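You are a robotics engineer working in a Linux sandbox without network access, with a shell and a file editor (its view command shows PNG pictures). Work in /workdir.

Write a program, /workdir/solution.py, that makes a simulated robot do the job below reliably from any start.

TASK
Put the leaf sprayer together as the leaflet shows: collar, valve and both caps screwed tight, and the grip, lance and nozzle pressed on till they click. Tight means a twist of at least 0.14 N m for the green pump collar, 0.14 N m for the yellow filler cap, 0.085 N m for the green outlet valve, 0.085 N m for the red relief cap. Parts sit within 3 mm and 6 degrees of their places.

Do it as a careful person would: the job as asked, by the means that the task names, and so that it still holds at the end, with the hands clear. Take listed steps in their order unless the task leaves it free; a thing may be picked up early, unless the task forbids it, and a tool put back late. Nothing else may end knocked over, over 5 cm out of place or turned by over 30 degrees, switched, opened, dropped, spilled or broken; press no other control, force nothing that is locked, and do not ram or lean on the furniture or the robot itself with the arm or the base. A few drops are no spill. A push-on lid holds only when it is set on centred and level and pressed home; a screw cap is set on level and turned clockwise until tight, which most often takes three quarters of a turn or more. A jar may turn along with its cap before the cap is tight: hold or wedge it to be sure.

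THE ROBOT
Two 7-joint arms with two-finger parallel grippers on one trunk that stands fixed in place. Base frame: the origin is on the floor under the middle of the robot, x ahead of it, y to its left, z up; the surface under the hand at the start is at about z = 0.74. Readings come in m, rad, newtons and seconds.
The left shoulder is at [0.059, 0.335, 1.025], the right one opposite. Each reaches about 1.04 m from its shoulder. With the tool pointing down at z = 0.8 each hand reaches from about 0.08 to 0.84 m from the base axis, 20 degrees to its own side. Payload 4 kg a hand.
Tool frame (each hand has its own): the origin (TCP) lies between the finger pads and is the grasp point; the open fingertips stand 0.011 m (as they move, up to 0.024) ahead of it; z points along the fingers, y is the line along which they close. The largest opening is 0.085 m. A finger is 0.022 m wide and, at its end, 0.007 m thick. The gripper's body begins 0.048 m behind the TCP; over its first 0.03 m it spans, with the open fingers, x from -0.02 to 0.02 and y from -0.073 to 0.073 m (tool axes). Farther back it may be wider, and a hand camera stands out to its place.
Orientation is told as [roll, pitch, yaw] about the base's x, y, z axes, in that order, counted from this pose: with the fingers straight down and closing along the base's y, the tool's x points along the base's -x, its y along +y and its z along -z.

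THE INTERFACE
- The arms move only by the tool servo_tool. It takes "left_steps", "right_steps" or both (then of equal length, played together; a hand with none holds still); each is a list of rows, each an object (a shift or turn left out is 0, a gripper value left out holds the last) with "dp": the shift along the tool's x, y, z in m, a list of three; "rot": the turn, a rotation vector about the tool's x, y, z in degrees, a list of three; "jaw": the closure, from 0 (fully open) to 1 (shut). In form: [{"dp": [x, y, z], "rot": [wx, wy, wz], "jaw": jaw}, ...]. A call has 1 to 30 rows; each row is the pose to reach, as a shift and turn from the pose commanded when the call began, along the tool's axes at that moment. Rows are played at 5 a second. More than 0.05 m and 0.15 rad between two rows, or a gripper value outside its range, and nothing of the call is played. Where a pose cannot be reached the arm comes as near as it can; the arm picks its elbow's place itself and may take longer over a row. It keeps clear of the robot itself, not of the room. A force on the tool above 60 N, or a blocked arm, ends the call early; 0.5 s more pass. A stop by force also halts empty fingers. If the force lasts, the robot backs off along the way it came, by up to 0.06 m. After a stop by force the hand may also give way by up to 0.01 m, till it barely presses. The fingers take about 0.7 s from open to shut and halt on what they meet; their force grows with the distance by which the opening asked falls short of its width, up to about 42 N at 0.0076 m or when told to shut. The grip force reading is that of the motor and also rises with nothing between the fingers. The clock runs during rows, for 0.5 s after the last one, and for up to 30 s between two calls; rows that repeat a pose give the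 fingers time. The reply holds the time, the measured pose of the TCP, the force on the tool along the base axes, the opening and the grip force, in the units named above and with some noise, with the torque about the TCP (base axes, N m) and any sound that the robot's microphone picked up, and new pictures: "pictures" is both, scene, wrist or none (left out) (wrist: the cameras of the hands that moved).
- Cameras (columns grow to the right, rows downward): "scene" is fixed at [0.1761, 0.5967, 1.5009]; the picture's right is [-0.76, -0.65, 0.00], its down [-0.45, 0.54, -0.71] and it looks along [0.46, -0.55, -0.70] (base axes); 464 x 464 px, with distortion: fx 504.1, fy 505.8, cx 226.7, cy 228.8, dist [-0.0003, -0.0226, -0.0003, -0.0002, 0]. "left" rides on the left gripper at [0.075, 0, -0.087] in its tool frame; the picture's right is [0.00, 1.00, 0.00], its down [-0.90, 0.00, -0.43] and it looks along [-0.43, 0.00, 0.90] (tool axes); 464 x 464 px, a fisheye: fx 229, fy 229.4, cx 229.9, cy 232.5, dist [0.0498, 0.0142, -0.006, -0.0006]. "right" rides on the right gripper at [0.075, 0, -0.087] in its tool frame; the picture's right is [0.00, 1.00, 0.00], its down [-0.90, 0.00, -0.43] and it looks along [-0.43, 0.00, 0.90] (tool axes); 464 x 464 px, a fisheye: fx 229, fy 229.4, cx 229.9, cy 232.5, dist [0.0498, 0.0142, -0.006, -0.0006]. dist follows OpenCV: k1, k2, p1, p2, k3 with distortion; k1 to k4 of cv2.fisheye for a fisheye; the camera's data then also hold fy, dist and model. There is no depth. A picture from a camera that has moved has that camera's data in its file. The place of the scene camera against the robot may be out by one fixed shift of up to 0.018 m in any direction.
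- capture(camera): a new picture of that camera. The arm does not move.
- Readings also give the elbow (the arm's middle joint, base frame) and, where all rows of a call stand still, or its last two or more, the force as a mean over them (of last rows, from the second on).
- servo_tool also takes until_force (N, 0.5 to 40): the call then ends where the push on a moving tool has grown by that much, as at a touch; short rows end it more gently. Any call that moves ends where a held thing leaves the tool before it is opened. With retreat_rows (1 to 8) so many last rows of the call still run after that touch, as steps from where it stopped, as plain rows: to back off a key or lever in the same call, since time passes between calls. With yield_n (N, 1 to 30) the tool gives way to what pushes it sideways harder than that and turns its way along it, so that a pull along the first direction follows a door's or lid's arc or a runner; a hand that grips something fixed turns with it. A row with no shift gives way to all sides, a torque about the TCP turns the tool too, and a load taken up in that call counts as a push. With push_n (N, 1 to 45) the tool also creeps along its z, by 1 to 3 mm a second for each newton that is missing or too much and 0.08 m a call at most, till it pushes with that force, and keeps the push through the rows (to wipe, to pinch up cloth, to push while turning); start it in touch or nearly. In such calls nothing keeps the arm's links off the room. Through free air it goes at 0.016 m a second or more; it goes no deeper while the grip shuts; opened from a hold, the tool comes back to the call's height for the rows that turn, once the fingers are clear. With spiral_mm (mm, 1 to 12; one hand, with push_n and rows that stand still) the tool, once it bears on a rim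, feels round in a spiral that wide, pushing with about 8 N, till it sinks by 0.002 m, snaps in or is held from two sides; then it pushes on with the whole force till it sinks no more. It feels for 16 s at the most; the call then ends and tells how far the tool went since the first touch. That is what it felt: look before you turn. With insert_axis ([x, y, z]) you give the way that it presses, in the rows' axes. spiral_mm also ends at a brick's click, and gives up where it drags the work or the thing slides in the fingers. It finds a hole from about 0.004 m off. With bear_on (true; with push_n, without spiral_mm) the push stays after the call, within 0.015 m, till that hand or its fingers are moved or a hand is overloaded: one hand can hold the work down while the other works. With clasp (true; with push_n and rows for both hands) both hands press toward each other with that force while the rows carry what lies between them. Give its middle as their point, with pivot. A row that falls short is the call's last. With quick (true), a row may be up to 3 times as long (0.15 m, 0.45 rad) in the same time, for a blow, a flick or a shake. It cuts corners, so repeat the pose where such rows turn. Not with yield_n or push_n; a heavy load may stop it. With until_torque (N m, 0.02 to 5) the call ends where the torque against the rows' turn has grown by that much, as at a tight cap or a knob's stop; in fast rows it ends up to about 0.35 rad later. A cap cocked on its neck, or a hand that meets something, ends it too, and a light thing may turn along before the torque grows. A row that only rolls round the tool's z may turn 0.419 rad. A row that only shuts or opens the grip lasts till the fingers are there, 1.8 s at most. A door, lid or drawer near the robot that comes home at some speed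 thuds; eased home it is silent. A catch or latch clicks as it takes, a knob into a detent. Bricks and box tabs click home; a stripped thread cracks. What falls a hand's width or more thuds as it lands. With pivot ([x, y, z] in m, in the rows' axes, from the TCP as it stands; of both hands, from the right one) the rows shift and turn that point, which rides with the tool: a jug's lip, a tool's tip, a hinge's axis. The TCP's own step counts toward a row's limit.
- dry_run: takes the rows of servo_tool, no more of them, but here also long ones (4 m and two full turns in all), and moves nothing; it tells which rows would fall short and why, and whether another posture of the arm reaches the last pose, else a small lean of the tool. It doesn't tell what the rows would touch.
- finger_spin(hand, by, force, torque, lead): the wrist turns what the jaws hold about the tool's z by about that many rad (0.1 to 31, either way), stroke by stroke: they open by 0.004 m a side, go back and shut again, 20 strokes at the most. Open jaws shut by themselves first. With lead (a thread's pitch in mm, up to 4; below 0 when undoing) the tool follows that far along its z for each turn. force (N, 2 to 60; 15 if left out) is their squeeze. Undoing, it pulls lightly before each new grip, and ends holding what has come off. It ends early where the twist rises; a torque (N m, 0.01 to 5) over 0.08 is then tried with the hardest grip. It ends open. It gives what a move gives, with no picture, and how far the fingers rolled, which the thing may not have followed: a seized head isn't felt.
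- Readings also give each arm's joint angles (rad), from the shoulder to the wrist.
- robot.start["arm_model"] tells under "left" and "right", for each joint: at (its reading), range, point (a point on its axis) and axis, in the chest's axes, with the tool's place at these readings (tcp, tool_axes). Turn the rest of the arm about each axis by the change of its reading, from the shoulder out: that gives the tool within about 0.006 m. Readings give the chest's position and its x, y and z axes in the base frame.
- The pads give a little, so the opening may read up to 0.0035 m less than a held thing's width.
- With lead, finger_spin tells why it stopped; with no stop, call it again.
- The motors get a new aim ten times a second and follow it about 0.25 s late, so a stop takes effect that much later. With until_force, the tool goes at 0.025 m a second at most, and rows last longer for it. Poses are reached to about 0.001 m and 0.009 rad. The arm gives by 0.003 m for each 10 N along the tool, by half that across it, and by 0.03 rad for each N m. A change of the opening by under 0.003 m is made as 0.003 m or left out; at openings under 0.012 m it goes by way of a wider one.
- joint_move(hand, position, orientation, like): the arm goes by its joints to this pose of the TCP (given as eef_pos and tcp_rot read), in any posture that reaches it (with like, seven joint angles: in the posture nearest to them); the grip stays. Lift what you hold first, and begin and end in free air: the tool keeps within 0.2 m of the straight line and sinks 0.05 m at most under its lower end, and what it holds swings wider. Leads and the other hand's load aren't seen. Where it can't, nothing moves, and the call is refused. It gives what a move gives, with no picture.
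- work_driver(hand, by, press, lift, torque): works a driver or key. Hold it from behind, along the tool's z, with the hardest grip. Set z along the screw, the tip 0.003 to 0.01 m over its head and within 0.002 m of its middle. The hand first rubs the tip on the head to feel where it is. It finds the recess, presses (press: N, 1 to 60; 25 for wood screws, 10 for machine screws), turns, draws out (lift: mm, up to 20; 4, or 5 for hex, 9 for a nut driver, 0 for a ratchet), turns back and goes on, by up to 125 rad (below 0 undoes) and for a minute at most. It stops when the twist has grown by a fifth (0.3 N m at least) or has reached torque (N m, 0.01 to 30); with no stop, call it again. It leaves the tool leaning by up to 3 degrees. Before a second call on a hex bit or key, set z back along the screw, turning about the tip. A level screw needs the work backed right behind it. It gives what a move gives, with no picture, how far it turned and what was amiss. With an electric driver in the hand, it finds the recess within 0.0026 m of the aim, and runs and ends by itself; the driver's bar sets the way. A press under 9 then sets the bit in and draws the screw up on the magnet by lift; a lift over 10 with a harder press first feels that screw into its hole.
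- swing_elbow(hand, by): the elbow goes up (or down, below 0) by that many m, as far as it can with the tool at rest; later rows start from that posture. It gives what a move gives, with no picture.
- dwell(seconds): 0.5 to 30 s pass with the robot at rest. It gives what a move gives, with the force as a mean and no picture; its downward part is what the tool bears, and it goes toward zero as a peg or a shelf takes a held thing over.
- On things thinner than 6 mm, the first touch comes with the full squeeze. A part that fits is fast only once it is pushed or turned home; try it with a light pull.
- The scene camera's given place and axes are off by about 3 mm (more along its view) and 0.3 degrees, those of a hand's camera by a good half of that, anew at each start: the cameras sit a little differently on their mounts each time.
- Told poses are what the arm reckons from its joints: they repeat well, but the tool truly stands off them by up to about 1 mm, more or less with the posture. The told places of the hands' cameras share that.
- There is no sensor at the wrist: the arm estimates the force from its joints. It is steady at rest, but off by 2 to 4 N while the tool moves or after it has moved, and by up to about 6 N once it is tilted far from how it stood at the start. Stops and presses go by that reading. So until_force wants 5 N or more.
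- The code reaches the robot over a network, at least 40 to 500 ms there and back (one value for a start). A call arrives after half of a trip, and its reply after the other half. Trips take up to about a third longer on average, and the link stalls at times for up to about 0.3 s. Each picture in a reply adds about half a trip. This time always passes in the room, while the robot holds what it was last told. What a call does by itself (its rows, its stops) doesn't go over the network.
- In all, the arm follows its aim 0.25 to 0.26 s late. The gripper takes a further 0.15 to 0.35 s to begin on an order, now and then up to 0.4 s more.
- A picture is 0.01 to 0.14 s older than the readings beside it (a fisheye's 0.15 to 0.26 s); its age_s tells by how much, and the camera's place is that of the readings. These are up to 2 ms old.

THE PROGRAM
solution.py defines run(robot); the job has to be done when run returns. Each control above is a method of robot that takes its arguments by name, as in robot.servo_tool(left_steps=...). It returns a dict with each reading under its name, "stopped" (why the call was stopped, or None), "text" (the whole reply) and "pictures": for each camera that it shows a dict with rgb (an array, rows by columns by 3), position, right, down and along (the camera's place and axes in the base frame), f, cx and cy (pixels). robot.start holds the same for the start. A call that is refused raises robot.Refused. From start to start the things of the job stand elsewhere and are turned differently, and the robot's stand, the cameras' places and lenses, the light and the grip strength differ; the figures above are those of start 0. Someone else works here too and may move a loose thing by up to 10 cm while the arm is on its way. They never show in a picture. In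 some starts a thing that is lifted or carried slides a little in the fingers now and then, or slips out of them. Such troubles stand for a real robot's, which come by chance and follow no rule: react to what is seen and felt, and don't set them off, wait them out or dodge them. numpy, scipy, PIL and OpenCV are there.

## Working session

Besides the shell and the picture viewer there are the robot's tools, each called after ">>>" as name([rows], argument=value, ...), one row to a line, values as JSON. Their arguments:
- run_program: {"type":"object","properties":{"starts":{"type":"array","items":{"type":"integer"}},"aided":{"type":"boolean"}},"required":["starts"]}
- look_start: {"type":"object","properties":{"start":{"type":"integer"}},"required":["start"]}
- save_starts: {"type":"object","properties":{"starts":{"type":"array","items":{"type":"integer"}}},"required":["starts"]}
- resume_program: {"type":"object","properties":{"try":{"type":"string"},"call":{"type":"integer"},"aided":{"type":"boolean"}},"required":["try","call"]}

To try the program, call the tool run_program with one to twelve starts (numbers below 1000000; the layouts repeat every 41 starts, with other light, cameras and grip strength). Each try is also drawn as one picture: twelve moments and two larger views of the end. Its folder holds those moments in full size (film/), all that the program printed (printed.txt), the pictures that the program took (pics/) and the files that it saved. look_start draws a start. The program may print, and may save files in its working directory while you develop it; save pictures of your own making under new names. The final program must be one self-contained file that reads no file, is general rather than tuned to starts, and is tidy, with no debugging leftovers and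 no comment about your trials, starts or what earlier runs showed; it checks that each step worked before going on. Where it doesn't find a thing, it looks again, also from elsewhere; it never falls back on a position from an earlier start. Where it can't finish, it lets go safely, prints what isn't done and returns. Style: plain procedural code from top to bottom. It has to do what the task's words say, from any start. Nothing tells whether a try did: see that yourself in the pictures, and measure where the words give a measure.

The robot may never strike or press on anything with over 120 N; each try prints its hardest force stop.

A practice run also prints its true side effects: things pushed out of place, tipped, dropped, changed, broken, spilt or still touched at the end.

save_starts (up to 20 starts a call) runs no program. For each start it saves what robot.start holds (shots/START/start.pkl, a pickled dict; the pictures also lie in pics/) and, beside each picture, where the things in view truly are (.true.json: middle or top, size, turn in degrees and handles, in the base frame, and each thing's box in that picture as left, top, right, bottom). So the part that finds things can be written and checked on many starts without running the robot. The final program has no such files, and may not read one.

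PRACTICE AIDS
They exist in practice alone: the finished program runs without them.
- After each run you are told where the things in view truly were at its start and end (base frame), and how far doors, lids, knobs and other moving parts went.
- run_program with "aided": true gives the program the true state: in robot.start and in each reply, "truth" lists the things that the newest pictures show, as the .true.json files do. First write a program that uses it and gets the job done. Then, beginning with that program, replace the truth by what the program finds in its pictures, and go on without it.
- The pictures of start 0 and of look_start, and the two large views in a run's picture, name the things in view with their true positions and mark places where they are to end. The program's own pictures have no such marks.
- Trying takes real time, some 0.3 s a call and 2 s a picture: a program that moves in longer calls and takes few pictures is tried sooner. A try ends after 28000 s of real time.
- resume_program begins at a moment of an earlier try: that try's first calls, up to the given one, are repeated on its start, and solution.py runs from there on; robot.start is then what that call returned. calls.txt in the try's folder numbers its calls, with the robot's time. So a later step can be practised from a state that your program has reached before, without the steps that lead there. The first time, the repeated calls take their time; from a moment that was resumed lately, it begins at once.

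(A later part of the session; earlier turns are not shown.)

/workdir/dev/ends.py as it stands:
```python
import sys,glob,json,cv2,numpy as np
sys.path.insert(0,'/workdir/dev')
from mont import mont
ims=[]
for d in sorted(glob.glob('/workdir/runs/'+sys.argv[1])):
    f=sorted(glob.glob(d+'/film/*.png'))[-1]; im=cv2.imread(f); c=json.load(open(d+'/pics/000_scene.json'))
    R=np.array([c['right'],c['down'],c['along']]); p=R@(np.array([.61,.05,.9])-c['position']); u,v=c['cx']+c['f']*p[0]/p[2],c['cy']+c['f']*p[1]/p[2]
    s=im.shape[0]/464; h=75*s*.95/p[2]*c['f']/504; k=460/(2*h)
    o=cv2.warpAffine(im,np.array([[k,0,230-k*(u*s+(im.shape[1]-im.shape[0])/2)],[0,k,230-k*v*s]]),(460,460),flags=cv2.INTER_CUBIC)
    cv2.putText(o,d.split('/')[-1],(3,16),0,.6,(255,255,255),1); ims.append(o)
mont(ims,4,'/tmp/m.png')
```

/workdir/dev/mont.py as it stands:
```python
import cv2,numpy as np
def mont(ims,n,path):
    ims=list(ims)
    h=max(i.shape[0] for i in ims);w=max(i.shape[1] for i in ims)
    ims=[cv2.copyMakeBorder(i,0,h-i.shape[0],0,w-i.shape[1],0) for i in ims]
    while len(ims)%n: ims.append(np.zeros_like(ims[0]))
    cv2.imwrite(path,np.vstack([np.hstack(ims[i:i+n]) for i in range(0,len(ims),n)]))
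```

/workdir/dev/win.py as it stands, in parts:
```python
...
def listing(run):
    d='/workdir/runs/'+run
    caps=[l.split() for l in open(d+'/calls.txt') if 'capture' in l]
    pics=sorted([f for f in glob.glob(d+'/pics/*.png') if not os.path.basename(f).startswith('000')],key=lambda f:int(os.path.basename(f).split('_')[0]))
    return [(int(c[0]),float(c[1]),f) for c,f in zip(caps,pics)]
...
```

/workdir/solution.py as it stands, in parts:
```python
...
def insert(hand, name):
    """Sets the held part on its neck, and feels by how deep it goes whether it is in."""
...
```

```bash
cd /workdir && awk 'length>120' solution.py | head && cmp solution.py /tmp/solution_036.py && python -c "import ast;ast.parse(open('solution.py').read());print('ok')" && wc -l solution.py && diff solution.py /tmp/solution_032.py
```

```text
ok
2078 solution.py
1591,1596c1591,1592
<     """A plan that takes a loose part to its neck, or else to a stopover; None if there is none.
< 
<     Where one stopover has not helped, the part may be let go a little above the table to stand it upright:
<     the fingers that take it lying often reach beyond its lower end.
<     """
<     upright, lying = stopovers(name, False, (0, 8, 8, 14)[state.stopovers[name] % 4]), stopovers(name, True)
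---
>     """A plan that takes a loose part to its neck, or else to a stopover; None if there is none."""
>     upright, lying = stopovers(name, False), stopovers(name, True)
1748d1743
<     state.stopovers[name] += 1
2062d2056
<     state.stopovers = dict.fromkeys(PARTS, 0)
```

>>> run_program(starts=[137,138,139,140,141,142,143,144,145,171])

```text
start 137: the program ran to its end; ended at 920 s after 490 calls; force stops 0; side effects: none; picture: runs/036_start137/film.png
truly, at the start (base frame, m): pump seal middle [0.442, 0.008, 0.749], turned 27.0 degrees; pump barrel middle [0.716, 0.159, 0.797], turned 176.0 degrees; valve ball middle [0.475, 0.204, 0.758], turned -34.0 degrees; pump plunger middle [0.67, 0.16, 0.803], turned -90.0 degrees; filler strainer middle [0.86, -0.398, 0.766], turned -140.0 degrees; dip tube middle [0.71, -0.45, 0.802], turned -90.0 degrees; nozzle filter middle [0.528, -0.344, 0.758], turned -23.0 degrees; relief poppet middle [0.519, 0.236, 0.763], turned 28.0 degrees; green pump collar middle [0.662, 0.351, 0.757], turned 19.0 degrees; black pump grip middle [0.613, 0.137, 0.763], turned -177.0 degrees; yellow filler cap middle [0.624, -0.547, 0.754], turned 112.0 degrees; green outlet valve middle [0.493, -0.481, 0.762], turned 25.0 degrees; brass lance middle [0.68, 0.24, 0.793], turned -90.0 degrees; orange nozzle middle [0.625, -0.32, 0.759], turned -46.0 degrees; red relief cap middle [0.53, -0.549, 0.754], turned 117.0 degrees; sprayer tank middle [0.61, -0.125, 0.81], turned -90.0 degrees
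truly, at the end (base frame, m): green pump collar middle [0.621, -0.045, 0.87], turned -23.0 degrees; black pump grip middle [0.62, -0.046, 0.918], turned 113.0 degrees; yellow filler cap middle [0.579, -0.155, 0.863], turned 152.0 degrees; green outlet valve middle [0.632, -0.111, 0.878], turned -127.0 degrees; brass lance middle [0.634, -0.112, 0.94], turned -96.0 degrees; orange nozzle middle [0.627, -0.11, 0.991], turned -110.0 degrees; red relief cap middle [0.567, -0.087, 0.863], turned 141.0 degrees; muslin middle [0.547, -0.693, 0.757], its own corners [[0.653, -0.629, 0.741], [0.612, -0.735, 0.741], [0.574, -0.835, 0.761], [0.4, -0.622, 0.741]], 38% lying open
Trouble: the grip is not where it was
The sprayer is put together.

start 138: the program ran to its end; ended at 911 s after 470 calls; force stops 0; side effects: none; picture: runs/036_start138/film.png
truly, at the start (base frame, m): pump seal middle [0.45, 0.004, 0.75], turned 127.0 degrees; pump barrel middle [0.73, -0.117, 0.797], turned -61.0 degrees; valve ball middle [0.528, 0.086, 0.758], turned 16.0 degrees; pump plunger middle [0.67, 0.11, 0.803], turned -90.0 degrees; filler strainer middle [0.728, -0.613, 0.762], turned -174.0 degrees; dip tube middle [0.71, -0.5, 0.802], turned -90.0 degrees; nozzle filter middle [0.467, -0.441, 0.758], turned 167.0 degrees; relief poppet middle [0.394, 0.088, 0.754], turned -13.0 degrees; green pump collar middle [0.591, 0.232, 0.765], turned 131.0 degrees; black pump grip middle [0.726, 0.3, 0.755], turned -131.0 degrees; yellow filler cap middle [0.632, -0.565, 0.759], turned 16.0 degrees; green outlet valve middle [0.368, -0.421, 0.753], turned -180.0 degrees; brass lance middle [0.68, 0.19, 0.793], turned -90.0 degrees; orange nozzle middle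 [0.582, -0.458, 0.759], turned -154.0 degrees; red relief cap middle [0.463, -0.508, 0.763], turned 15.0 degrees; sprayer tank middle [0.61, -0.175, 0.81], turned -90.0 degrees
truly, at the end (base frame, m): green pump collar middle [0.611, -0.1, 0.87], turned 18.0 degrees; black pump grip middle [0.612, -0.1, 0.918], turned 171.0 degrees; yellow filler cap middle [0.576, -0.213, 0.863], turned 52.0 degrees; green outlet valve middle [0.625, -0.165, 0.878], turned -103.0 degrees; brass lance middle [0.628, -0.166, 0.94], turned -102.0 degrees; orange nozzle middle [0.621, -0.164, 0.991], turned -108.0 degrees; red relief cap middle [0.559, -0.145, 0.863], turned 10.0 degrees; muslin middle [0.547, -0.743, 0.757], its own corners [[0.653, -0.679, 0.741], [0.612, -0.785, 0.741], [0.574, -0.885, 0.761], [0.4, -0.672, 0.741]], 38% lying open
The sprayer is put together.

start 139: the program ran to its end; ended at 904 s after 476 calls; force stops 0; side effects: none; picture: runs/036_start139/film.png
truly, at the start (base frame, m): pump seal middle [0.526, 0.203, 0.753], turned 77.0 degrees; pump barrel middle [0.732, 0.267, 0.797], turned 34.0 degrees; valve ball middle [0.399, 0.392, 0.749], turned 45.0 degrees; pump plunger middle [0.67, 0.31, 0.803], turned -90.0 degrees; filler strainer middle [0.735, -0.235, 0.775], turned 134.0 degrees; dip tube middle [0.71, -0.3, 0.802], turned -90.0 degrees; nozzle filter middle [0.485, -0.385, 0.749], turned 1.0 degrees; relief poppet middle [0.472, 0.317, 0.763], turned -41.0 degrees; green pump collar middle [0.577, 0.449, 0.765], turned -128.0 degrees; black pump grip middle [0.71, 0.155, 0.763], turned -106.0 degrees; yellow filler cap middle [0.622, -0.319, 0.762], turned 125.0 degrees; green outlet valve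 middle [0.447, -0.272, 0.759], turned 90.0 degrees; brass lance middle [0.68, 0.39, 0.793], turned -90.0 degrees; orange nozzle middle [0.591, -0.244, 0.759], turned -72.0 degrees; red relief cap middle [0.533, -0.153, 0.763], turned 135.0 degrees; sprayer tank middle [0.61, 0.025, 0.81], turned -90.0 degrees
truly, at the end (base frame, m): green pump collar middle [0.612, 0.106, 0.87], turned -180.0 degrees; black pump grip middle [0.613, 0.105, 0.918], turned -164.0 degrees; yellow filler cap middle [0.581, -0.008, 0.863], turned 123.0 degrees; green outlet valve middle [0.63, 0.043, 0.878], turned -150.0 degrees; orange nozzle middle [0.625, 0.042, 0.991], turned -105.0 degrees; red relief cap middle [0.562, 0.06, 0.863], turned 119.0 degrees; muslin middle [0.546, -0.544, 0.757], its own corners [[0.653, -0.48, 0.741], [0.612, -0.585, 0.741], [0.573, -0.685, 0.761], [0.399, -0.472, 0.741]], 38% lying open
Trouble: the fingers missed the poppet
The sprayer is put together.

start 140: the program ran to its end; ended at 1057 s after 533 calls; force stops 0; side effects: none; picture: runs/036_start140/film.png
truly, at the start (base frame, m): pump seal middle [0.468, 0.003, 0.744], turned -138.0 degrees; pump barrel middle [0.773, 0.349, 0.797], turned -135.0 degrees; valve ball middle [0.476, 0.172, 0.749], turned 54.0 degrees; pump plunger middle [0.72, 0.21, 0.803], turned -90.0 degrees; filler strainer middle [0.866, -0.112, 0.762], turned -95.0 degrees; dip tube middle [0.76, -0.4, 0.802], turned -90.0 degrees; nozzle filter middle [0.597, -0.34, 0.758], turned -123.0 degrees; relief poppet middle [0.532, 0.276, 0.763], turned 23.0 degrees; green pump collar middle [0.622, 0.227, 0.765], turned 14.0 degrees; black pump grip middle [0.636, 0.302, 0.763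], turned -151.0 degrees; yellow filler cap middle [0.68, -0.35, 0.762], turned -90.0 degrees; green outlet valve middle [0.502, -0.151, 0.758], turned -161.0 degrees; brass lance middle [0.73, 0.29, 0.793], turned -90.0 degrees; orange nozzle middle [0.683, -0.263, 0.759], turned 172.0 degrees; red relief cap middle [0.569, -0.235, 0.763], turned 169.0 degrees; sprayer tank middle [0.66, -0.075, 0.81], turned -90.0 degrees
truly, at the end (base frame, m): green pump collar middle [0.667, 0.007, 0.87], turned -17.0 degrees; black pump grip middle [0.667, 0.006, 0.918], turned 118.0 degrees; yellow filler cap middle [0.632, -0.106, 0.863], turned -63.0 degrees; green outlet valve middle [0.683, -0.057, 0.878], turned -153.0 degrees; brass lance middle [0.684, -0.059, 0.94], turned -56.0 degrees; orange nozzle middle [0.678, -0.057, 0.991], turned -108.0 degrees; red relief cap middle [0.616, -0.038, 0.863], turned 151.0 degrees; muslin middle [0.597, -0.643, 0.757], its own corners [[0.703, -0.579, 0.741], [0.662, -0.685, 0.741], [0.624, -0.785, 0.761], [0.45, -0.572, 0.741]], 38% lying open
Trouble: the valve lies otherwise than it seemed
The sprayer is put together.

start 141: the program ran to its end; ended at 1035 s after 500 calls; force stops 0; side effects: none; picture: runs/036_start141/film.png
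truly, at the start (base frame, m): pump seal middle [0.455, -0.008, 0.751], turned -44.0 degrees; pump barrel middle [0.741, 0.022, 0.797], turned -93.0 degrees; valve ball middle [0.439, 0.253, 0.749], turned 120.0 degrees; pump plunger middle [0.67, 0.21, 0.803], turned -90.0 degrees; filler strainer middle [0.852, -0.311, 0.766], turned 33.0 degrees; dip tube middle [0.71, -0.4, 0.802], turned -90.0 degrees; nozzle filter middle [0.421, -0.357, 0.749], turned -31.0 degrees; relief poppet middle [0.522, 0.251, 0.763], turned -68.0 degrees; green pump collar middle [0.593, 0.364, 0.763], turned 86.0 degrees; black pump grip middle [0.672, 0.347, 0.763], turned 56.0 degrees; yellow filler cap middle [0.599, -0.499, 0.754], turned -14.0 degrees; green outlet valve middle [0.488, -0.415, 0.762], turned 16.0 degrees; brass lance middle [0.68, 0.29, 0.793], turned -90.0 degrees; orange nozzle middle [0.599, -0.336, 0.759], turned -94.0 degrees; red relief cap middle [0.526, -0.288, 0.763], turned 137.0 degrees; sprayer tank middle [0.61, -0.075, 0.81], turned -90.0 degrees
truly, at the end (base frame, m): green pump collar middle [0.609, 0.004, 0.87], turned -20.0 degrees; black pump grip middle [0.608, 0.003, 0.918], turned -5.0 degrees; yellow filler cap middle [0.578, -0.109, 0.863], turned 17.0 degrees; orange nozzle middle [0.621, -0.059, 0.991], turned -105.0 degrees; red relief cap middle [0.559, -0.042, 0.863], turned 165.0 degrees; muslin middle [0.546, -0.644, 0.757], its own corners [[0.653, -0.58, 0.741], [0.612, -0.685, 0.741], [0.573, -0.785, 0.761], [0.399, -0.572, 0.741]], 38% lying open
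Trouble: the valve lies otherwise than it seemed
Trouble: the filter lies otherwise than it seemed
The sprayer is put together.

start 142: the program ran to its end; ended at 1075 s after 547 calls; force stops 0; side effects: none; picture: runs/036_start142/film.png
truly, at the start (base frame, m): pump seal middle [0.448, 0.053, 0.75], turned 73.0 degrees; pump barrel middle [0.657, 0.399, 0.758], turned -12.0 degrees; valve ball middle [0.442, 0.172, 0.749], turned 92.0 degrees; pump plunger middle [0.67, 0.21, 0.803], turned -90.0 degrees; filler strainer middle [0.689, -0.505, 0.762], turned -4.0 degrees; dip tube middle [0.71, -0.4, 0.802], turned -90.0 degrees; nozzle filter middle [0.366, -0.22, 0.749], turned 107.0 degrees; relief poppet middle [0.466, 0.234, 0.763], turned 111.0 degrees; green pump collar middle [0.608, 0.214, 0.765], turned 115.0 degrees; black pump grip middle [0.738, 0.196, 0.763], turned -78.0 degrees; yellow filler cap middle [0.607, -0.472, 0.759], turned 70.0 degrees; green outlet valve middle [0.487, -0.224, 0.762], turned -156.0 degrees; brass lance middle [0.68, 0.29, 0.793], turned -90.0 degrees; orange nozzle middle [0.578, -0.26, 0.766], turned -90.0 degrees; red relief cap middle [0.55, -0.332, 0.763], turned -76.0 degrees; sprayer tank middle [0.61, -0.075, 0.81], turned -90.0 degrees
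truly, at the end (base frame, m): pump plunger middle [0.625, 0.01, 0.861], turned -139.0 degrees; nozzle filter middle [0.646, -0.054, 0.983], turned 152.0 degrees; green pump collar middle [0.625, 0.01, 0.87], turned 74.0 degrees; black pump grip middle [0.623, 0.01, 0.918], turned -130.0 degrees; yellow filler cap middle [0.596, -0.104, 0.863], turned 129.0 degrees; green outlet valve middle [0.643, -0.054, 0.878], turned -101.0 degrees; brass lance middle [0.646, -0.055, 0.94], turned -83.0 degrees; orange nozzle middle [0.639, -0.053, 0.991], turned -104.0 degrees; red relief cap middle [0.576, -0.037, 0.863], turned -15.0 degrees; muslin middle [0.546, -0.644, 0.757], its own corners [[0.653, -0.58, 0.741], [0.612, -0.685, 0.741], [0.573, -0.785, 0.761], [0.399, -0.572, 0.741]], 38% lying open
Trouble: the ball lies otherwise than it seemed
Trouble: the yellow cap has slipped
The sprayer is put together.

start 143: the program ran to its end; ended at 1101 s after 514 calls; force stops 0; side effects: none; picture: runs/036_start143/film.png
truly, at the start (base frame, m): pump seal middle [0.532, 0.161, 0.753], turned -42.0 degrees; pump barrel middle [0.774, 0.228, 0.797], turned -5.0 degrees; valve ball middle [0.588, 0.409, 0.758], turned -153.0 degrees; pump plunger middle [0.72, 0.31, 0.803], turned -90.0 degrees; filler strainer middle [0.871, -0.14, 0.766], turned 80.0 degrees; dip tube middle [0.76, -0.3, 0.802], turned -90.0 degrees; nozzle filter middle [0.533, -0.341, 0.758], turned 107.0 degrees; relief poppet middle [0.573, 0.473, 0.754], turned -49.0 degrees; green pump collar middle [0.64, 0.338, 0.765], turned -16.0 degrees; black pump grip middle [0.655, 0.492, 0.755], turned 95.0 degrees; yellow filler cap middle [0.629, -0.397, 0.754],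 turned -115.0 degrees; green outlet valve middle [0.536, -0.1, 0.762], turned 140.0 degrees; brass lance middle [0.73, 0.39, 0.793], turned -90.0 degrees; orange nozzle middle [0.675, -0.227, 0.759], turned -39.0 degrees; red relief cap middle [0.546, -0.291, 0.763], turned 118.0 degrees; sprayer tank middle [0.66, 0.025, 0.81], turned -90.0 degrees
truly, at the end (base frame, m): green pump collar middle [0.677, 0.105, 0.87], turned -39.0 degrees; black pump grip middle [0.678, 0.105, 0.918], turned 15.0 degrees; yellow filler cap middle [0.648, -0.009, 0.863], turned -63.0 degrees; orange nozzle middle [0.691, 0.042, 0.991], turned -104.0 degrees; red relief cap middle [0.628, 0.058, 0.863], turned 91.0 degrees; muslin middle [0.596, -0.544, 0.757], its own corners [[0.703, -0.48, 0.741], [0.662, -0.585, 0.741], [0.623, -0.685, 0.761], [0.449, -0.472, 0.741]], 38% lying open
Trouble: the right hand was stopped on its way
The sprayer is put together.

start 144: the program ran to its end; ended at 910 s after 499 calls; force stops 0; side effects: none; picture: runs/036_start144/film.png
truly, at the start (base frame, m): pump seal middle [0.515, 0.066, 0.753], turned -108.0 degrees; pump barrel middle [0.776, -0.03, 0.797], turned 111.0 degrees; valve ball middle [0.569, 0.166, 0.758], turned -109.0 degrees; pump plunger middle [0.72, 0.21, 0.803], turned -90.0 degrees; filler strainer middle [0.761, -0.492, 0.766], turned -142.0 degrees; dip tube middle [0.76, -0.4, 0.802], turned -90.0 degrees; nozzle filter middle [0.486, -0.22, 0.749], turned 32.0 degrees; relief poppet middle [0.437, 0.148, 0.754], turned -154.0 degrees; green pump collar middle [0.62, 0.377, 0.757], turned 74.0 degrees; black pump grip middle [0.627, 0.086, 0.763], turned 93.0 degrees; yellow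 filler cap middle [0.609, -0.346, 0.762], turned -135.0 degrees; green outlet valve middle [0.534, -0.44, 0.762], turned 20.0 degrees; brass lance middle [0.73, 0.29, 0.793], turned -90.0 degrees; orange nozzle middle [0.667, -0.467, 0.752], turned -124.0 degrees; red relief cap middle [0.555, -0.172, 0.763], turned 145.0 degrees; sprayer tank middle [0.66, -0.075, 0.81], turned -90.0 degrees
truly, at the end (base frame, m): green pump collar middle [0.668, 0.005, 0.87], turned -21.0 degrees; black pump grip middle [0.667, 0.004, 0.918], turned 81.0 degrees; yellow filler cap middle [0.63, -0.107, 0.863], turned -126.0 degrees; green outlet valve middle [0.681, -0.06, 0.878], turned -120.0 degrees; brass lance middle [0.683, -0.061, 0.94], turned -99.0 degrees; orange nozzle middle [0.677, -0.059, 0.991], turned -108.0 degrees; red relief cap middle [0.615, -0.038, 0.863], turned 114.0 degrees; muslin middle [0.596, -0.644, 0.757], its own corners [[0.703, -0.58, 0.741], [0.662, -0.685, 0.741], [0.623, -0.785, 0.761], [0.449, -0.572, 0.741]], 38% lying open
The sprayer is put together.

start 145: the program ran to its end; ended at 963 s after 483 calls; force stops 0; side effects: none; picture: runs/036_start145/film.png
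truly, at the start (base frame, m): pump seal middle [0.477, -0.072, 0.753], turned 51.0 degrees; pump barrel middle [0.73, 0.328, 0.797], turned 80.0 degrees; valve ball middle [0.389, 0.202, 0.749], turned 14.0 degrees; pump plunger middle [0.67, 0.26, 0.803], turned -90.0 degrees; filler strainer middle [0.821, -0.257, 0.766], turned -155.0 degrees; dip tube middle [0.71, -0.35, 0.802], turned -90.0 degrees; nozzle filter middle [0.354, -0.088, 0.749], turned 42.0 degrees; relief poppet middle [0.525, 0.27, 0.763], turned 102.0 degrees; green pump collar middle [0.588, 0.437, 0.757], turned -130.0 degrees; black pump grip middle [0.614, 0.158, 0.763], turned -177.0 degrees; yellow filler cap middle [0.587, -0.396, 0.762], turned -122.0 degrees; green outlet valve middle [0.468, -0.305, 0.762], turned 109.0 degrees; brass lance middle [0.68, 0.34, 0.793], turned -90.0 degrees; orange nozzle middle [0.632, -0.293, 0.759], turned 117.0 degrees; red relief cap middle [0.491, -0.437, 0.755], turned -180.0 degrees; sprayer tank middle [0.61, -0.025, 0.81], turned -90.0 degrees
truly, at the end (base frame, m): pump plunger middle [0.63, 0.051, 0.861], turned 155.0 degrees; green pump collar middle [0.63, 0.05, 0.87], turned 167.0 degrees; black pump grip middle [0.629, 0.051, 0.918], turned 119.0 degrees; yellow filler cap middle [0.595, -0.062, 0.863], turned -98.0 degrees; green outlet valve middle [0.646, -0.014, 0.878], turned -135.0 degrees; brass lance middle [0.647, -0.016, 0.94], turned -98.0 degrees; orange nozzle middle [0.641, -0.014, 0.991], turned -106.0 degrees; red relief cap middle [0.578, 0.005, 0.863], turned -134.0 degrees; muslin middle [0.546, -0.592, 0.756], its own corners [[0.653, -0.53, 0.741], [0.612, -0.635, 0.741], [0.574, -0.737, 0.758], [0.385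, -0.518, 0.741]], 40% lying open
Trouble: the barrel is not where it was
The sprayer is put together.

start 171: the program ran to its end; ended at 1255 s after 572 calls; force stops 0; side effects: none; picture: runs/036_start171/film.png
truly, at the start (base frame, m): pump seal middle [0.492, -0.034, 0.744], turned -158.0 degrees; pump barrel middle [0.691, 0.247, 0.797], turned 22.0 degrees; valve ball middle [0.471, 0.18, 0.749], turned -118.0 degrees; pump plunger middle [0.77, 0.21, 0.803], turned -90.0 degrees; filler strainer middle [0.767, -0.316, 0.775], turned -170.0 degrees; dip tube middle [0.81, -0.4, 0.802], turned -90.0 degrees; nozzle filter middle [0.511, -0.156, 0.749], turned -175.0 degrees; relief poppet middle [0.606, 0.223, 0.763], turned 43.0 degrees; green pump collar middle [0.7, 0.132, 0.765], turned 104.0 degrees; black pump grip middle [0.713, 0.404, 0.755], turned -91.0 degrees; yellow filler cap middle [0.739, -0.418, 0.762], turned -112.0 degrees; green outlet valve middle [0.586, -0.317, 0.763], turned -106.0 degrees; brass lance middle [0.78, 0.29, 0.793], turned -90.0 degrees; orange nozzle middle [0.741, -0.503, 0.75], turned -80.0 degrees; red relief cap middle [0.538, -0.234, 0.754], turned -90.0 degrees; sprayer tank middle [0.71, -0.075, 0.81], turned -90.0 degrees
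truly, at the end (base frame, m): green pump collar middle [0.738, 0.002, 0.87], turned 61.0 degrees; black pump grip middle [0.739, 0.001, 0.918], turned -173.0 degrees; yellow filler cap middle [0.692, -0.107, 0.863], turned -90.0 degrees; green outlet valve middle [0.747, -0.064, 0.878], turned -140.0 degrees; brass lance middle [0.749, -0.066, 0.94], turned -102.0 degrees; orange nozzle middle [0.742, -0.063, 0.991], turned -114.0 degrees; red relief cap middle [0.682, -0.038, 0.863], turned -53.0 degrees; muslin middle [0.646, -0.644, 0.757], its own corners [[0.753, -0.58, 0.741], [0.712, -0.685, 0.741], [0.673, -0.785, 0.761], [0.499, -0.572, 0.741]], 38% lying open
Trouble: the seal has slipped
The sprayer is put together.
```

```bash
cd /workdir && python dev/ends.py '036_*' && ls runs/036_start143 && for r in runs/036_*; do echo $r; cat $r/printed.txt; done; cat dev/win.py
```

```text
calls.txt
film
film.png
pics
printed.txt
solution.py
runs/036_start137
Trouble: the grip is not where it was
The sprayer is put together.
runs/036_start138
The sprayer is put together.
runs/036_start139
Trouble: the fingers missed the poppet
The sprayer is put together.
runs/036_start140
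Trouble: the valve lies otherwise than it seemed
The sprayer is put together.
runs/036_start141
Trouble: the valve lies otherwise than it seemed
Trouble: the filter lies otherwise than it seemed
The sprayer is put together.
runs/036_start142
Trouble: the ball lies otherwise than it seemed
Trouble: the yellow cap has slipped
The sprayer is put together.
runs/036_start143
Trouble: the right hand was stopped on its way
The sprayer is put together.
runs/036_start144
The sprayer is put together.
runs/036_start145
Trouble: the barrel is not where it was
The sprayer is put together.
runs/036_start171
Trouble: the seal has slipped
The sprayer is put together.
import sys,glob,os,json
from PIL import Image,ImageDraw
def listing(run):
    d='/workdir/runs/'+run
    caps=[l.split() for l in open(d+'/calls.txt') if 'capture' in l]
    pics=sorted([f for f in glob.glob(d+'/pics/*.png') if not os.path.basename(f).startswith('000')],key=lambda f:int(os.path.basename(f).split('_')[0]))
    return [(int(c[0]),float(c[1]),f) for c,f in zip(caps,pics)]
if __name__=='__main__':
    sel=[]
    for a in sys.argv[1:]:
        run,t0,t1=a.split(':'); sel+=[(run,)+x for x in listing(run) if float(t0)<=x[1]<=float(t1)]
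    n=5 if len(sel)>12 else 4; s=380 if n==5 else 464
    im=Image.new('RGB',(s*n,s*((len(sel)+n-1)//n)))
    for i,(run,c,t,f) in enumerate(sel):
        p=Image.open(f).resize((s,s)); ImageDraw.Draw(p).text((2,2),'%s #%d %.0fs %s'%(run[4:],c,t,os.path.basename(f)[:-4]),fill=(255,255,0)); im.paste(p,(s*(i%n),s*(i//n)))
    im.save('/tmp/m.png'); print(len(sel))
```

View /tmp/m.png

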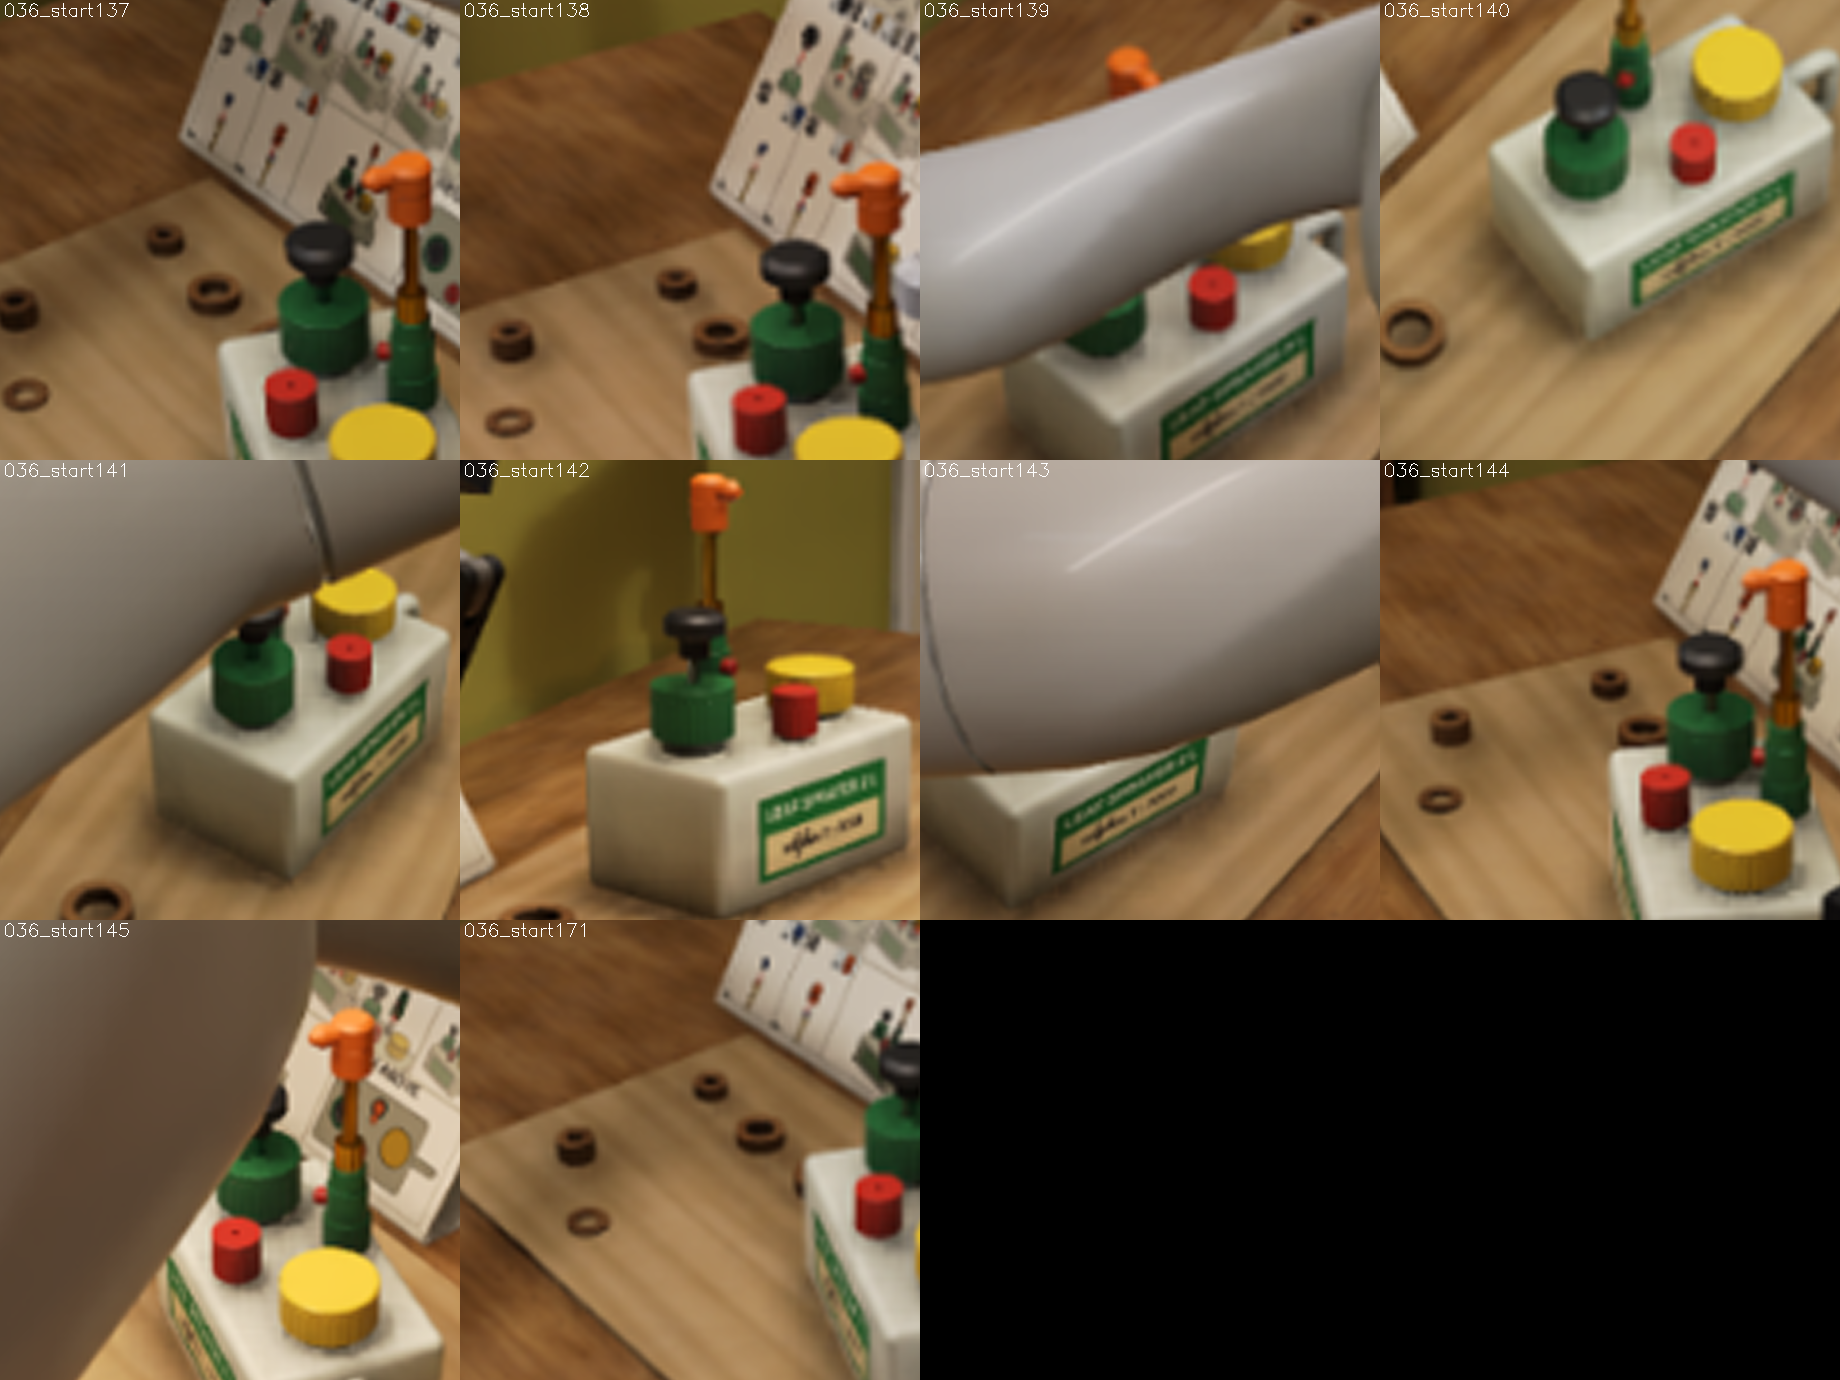

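```bash
cd /workdir && cat dev/ends.py; ls runs/036_start143/film; for s in 139 142 143 171; do echo == $s; grep -n -i -E "stop|thud|left the|slip|crack" runs/036_start$s/calls.txt | head -40; done; head -5 runs/036_start143/calls.txt
```

```text
import sys,glob,json,cv2,numpy as np
sys.path.insert(0,'/workdir/dev')
from mont import mont
ims=[]
for d in sorted(glob.glob('/workdir/runs/'+sys.argv[1])):
    f=sorted(glob.glob(d+'/film/*.png'))[-1]; im=cv2.imread(f); c=json.load(open(d+'/pics/000_scene.json'))
    R=np.array([c['right'],c['down'],c['along']]); p=R@(np.array([.61,.05,.9])-c['position']); u,v=c['cx']+c['f']*p[0]/p[2],c['cy']+c['f']*p[1]/p[2]
    s=im.shape[0]/464; h=75*s*.95/p[2]*c['f']/504; k=460/(2*h)
    o=cv2.warpAffine(im,np.array([[k,0,230-k*(u*s+(im.shape[1]-im.shape[0])/2)],[0,k,230-k*v*s]]),(460,460),flags=cv2.INTER_CUBIC)
    cv2.putText(o,d.split('/')[-1],(3,16),0,.6,(255,255,255),1); ims.append(o)
mont(ims,4,'/tmp/m.png')
00_0s.png
01_44s.png
02_92s.png
03_139s.png
04_207s.png
05_267s.png
06_373s.png
07_461s.png
08_636s.png
09_876s.png
10_972s.png
11_1101s.png
== 139
== 142
== 143
== 171
1 4.5 s servo_tool
2 6.9 s swing_elbow
3 9.5 s servo_tool
4 9.9 s capture
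5 14.3 s servo_tool
```

View /workdir/runs/036_start143/film.png

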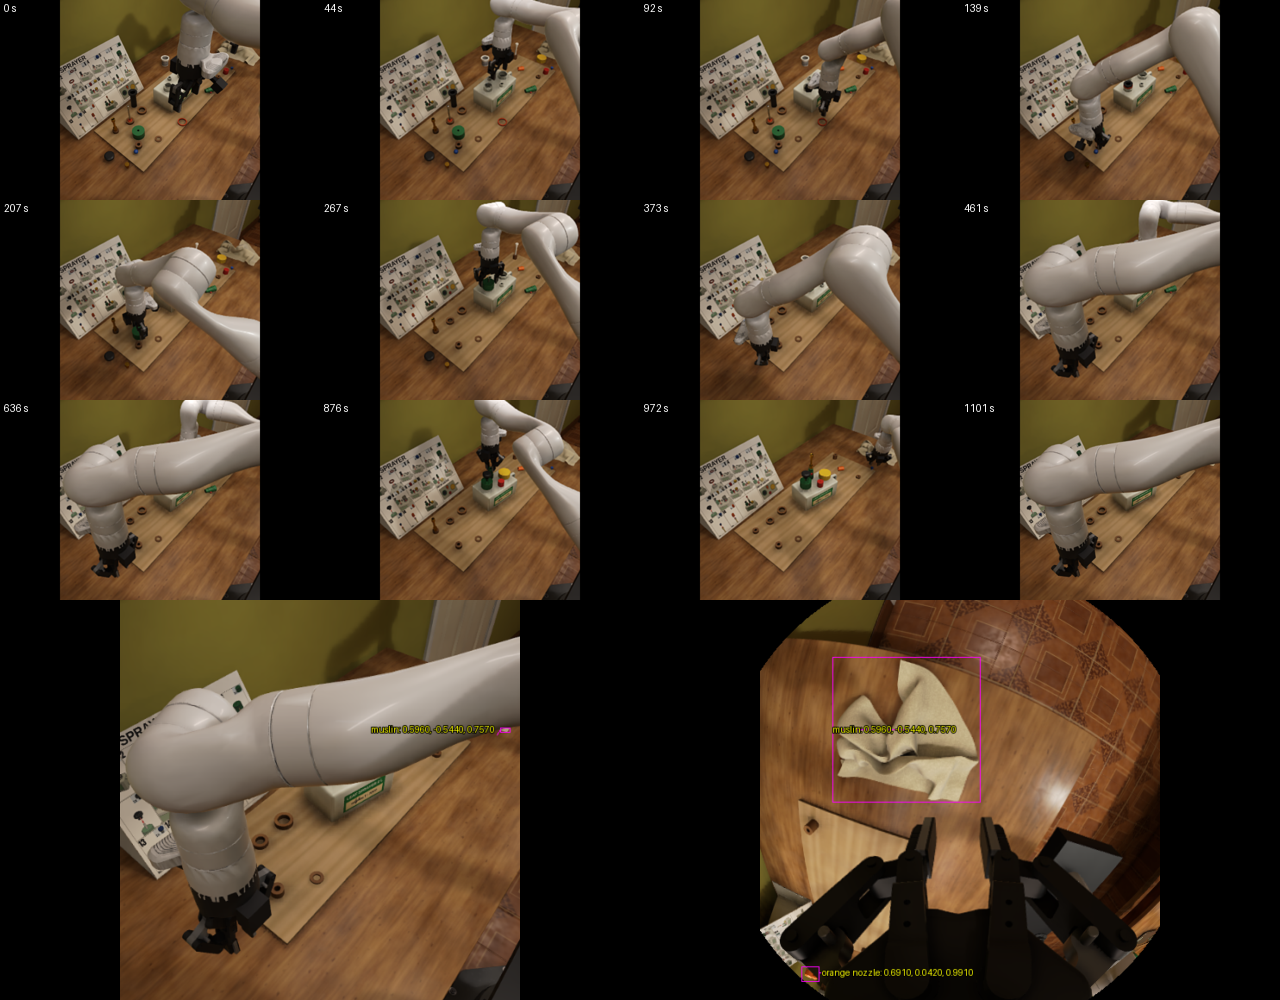

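```bash
cd /workdir && python - <<'E'
import sys,glob,os
sys.path.insert(0,'dev')
from win import listing
from PIL import Image,ImageDraw
sel=[]
for d in sorted(glob.glob('runs/036_*')):
    r=os.path.basename(d); L=listing(r)
    sel+=[(r,)+x for x in L[-2:]]
n=5;s=380
im=Image.new('RGB',(s*n,s*((len(sel)+n-1)//n)))
for i,(run,c,t,f) in enumerate(sel):
    p=Image.open(f).resize((s,s)); ImageDraw.Draw(p).text((2,2),'%s #%d %.0fs %s'%(run[4:],c,t,os.path.basename(f)[:-4]),fill=(255,255,0)); im.paste(p,(s*(i%n),s*(i//n)))
im.save('/tmp/m.png')
E
grep -n "stopped on its way\|has slipped\|fingers missed" solution.py
```

```text
663:        raise Trouble("the %s hand was stopped on its way" % hand)
1703:        raise miss(name, "the fingers missed the %s")
1713:        raise Trouble("the %s has slipped" % name)
1973:            raise Trouble("the fingers missed the %s" % name)
```

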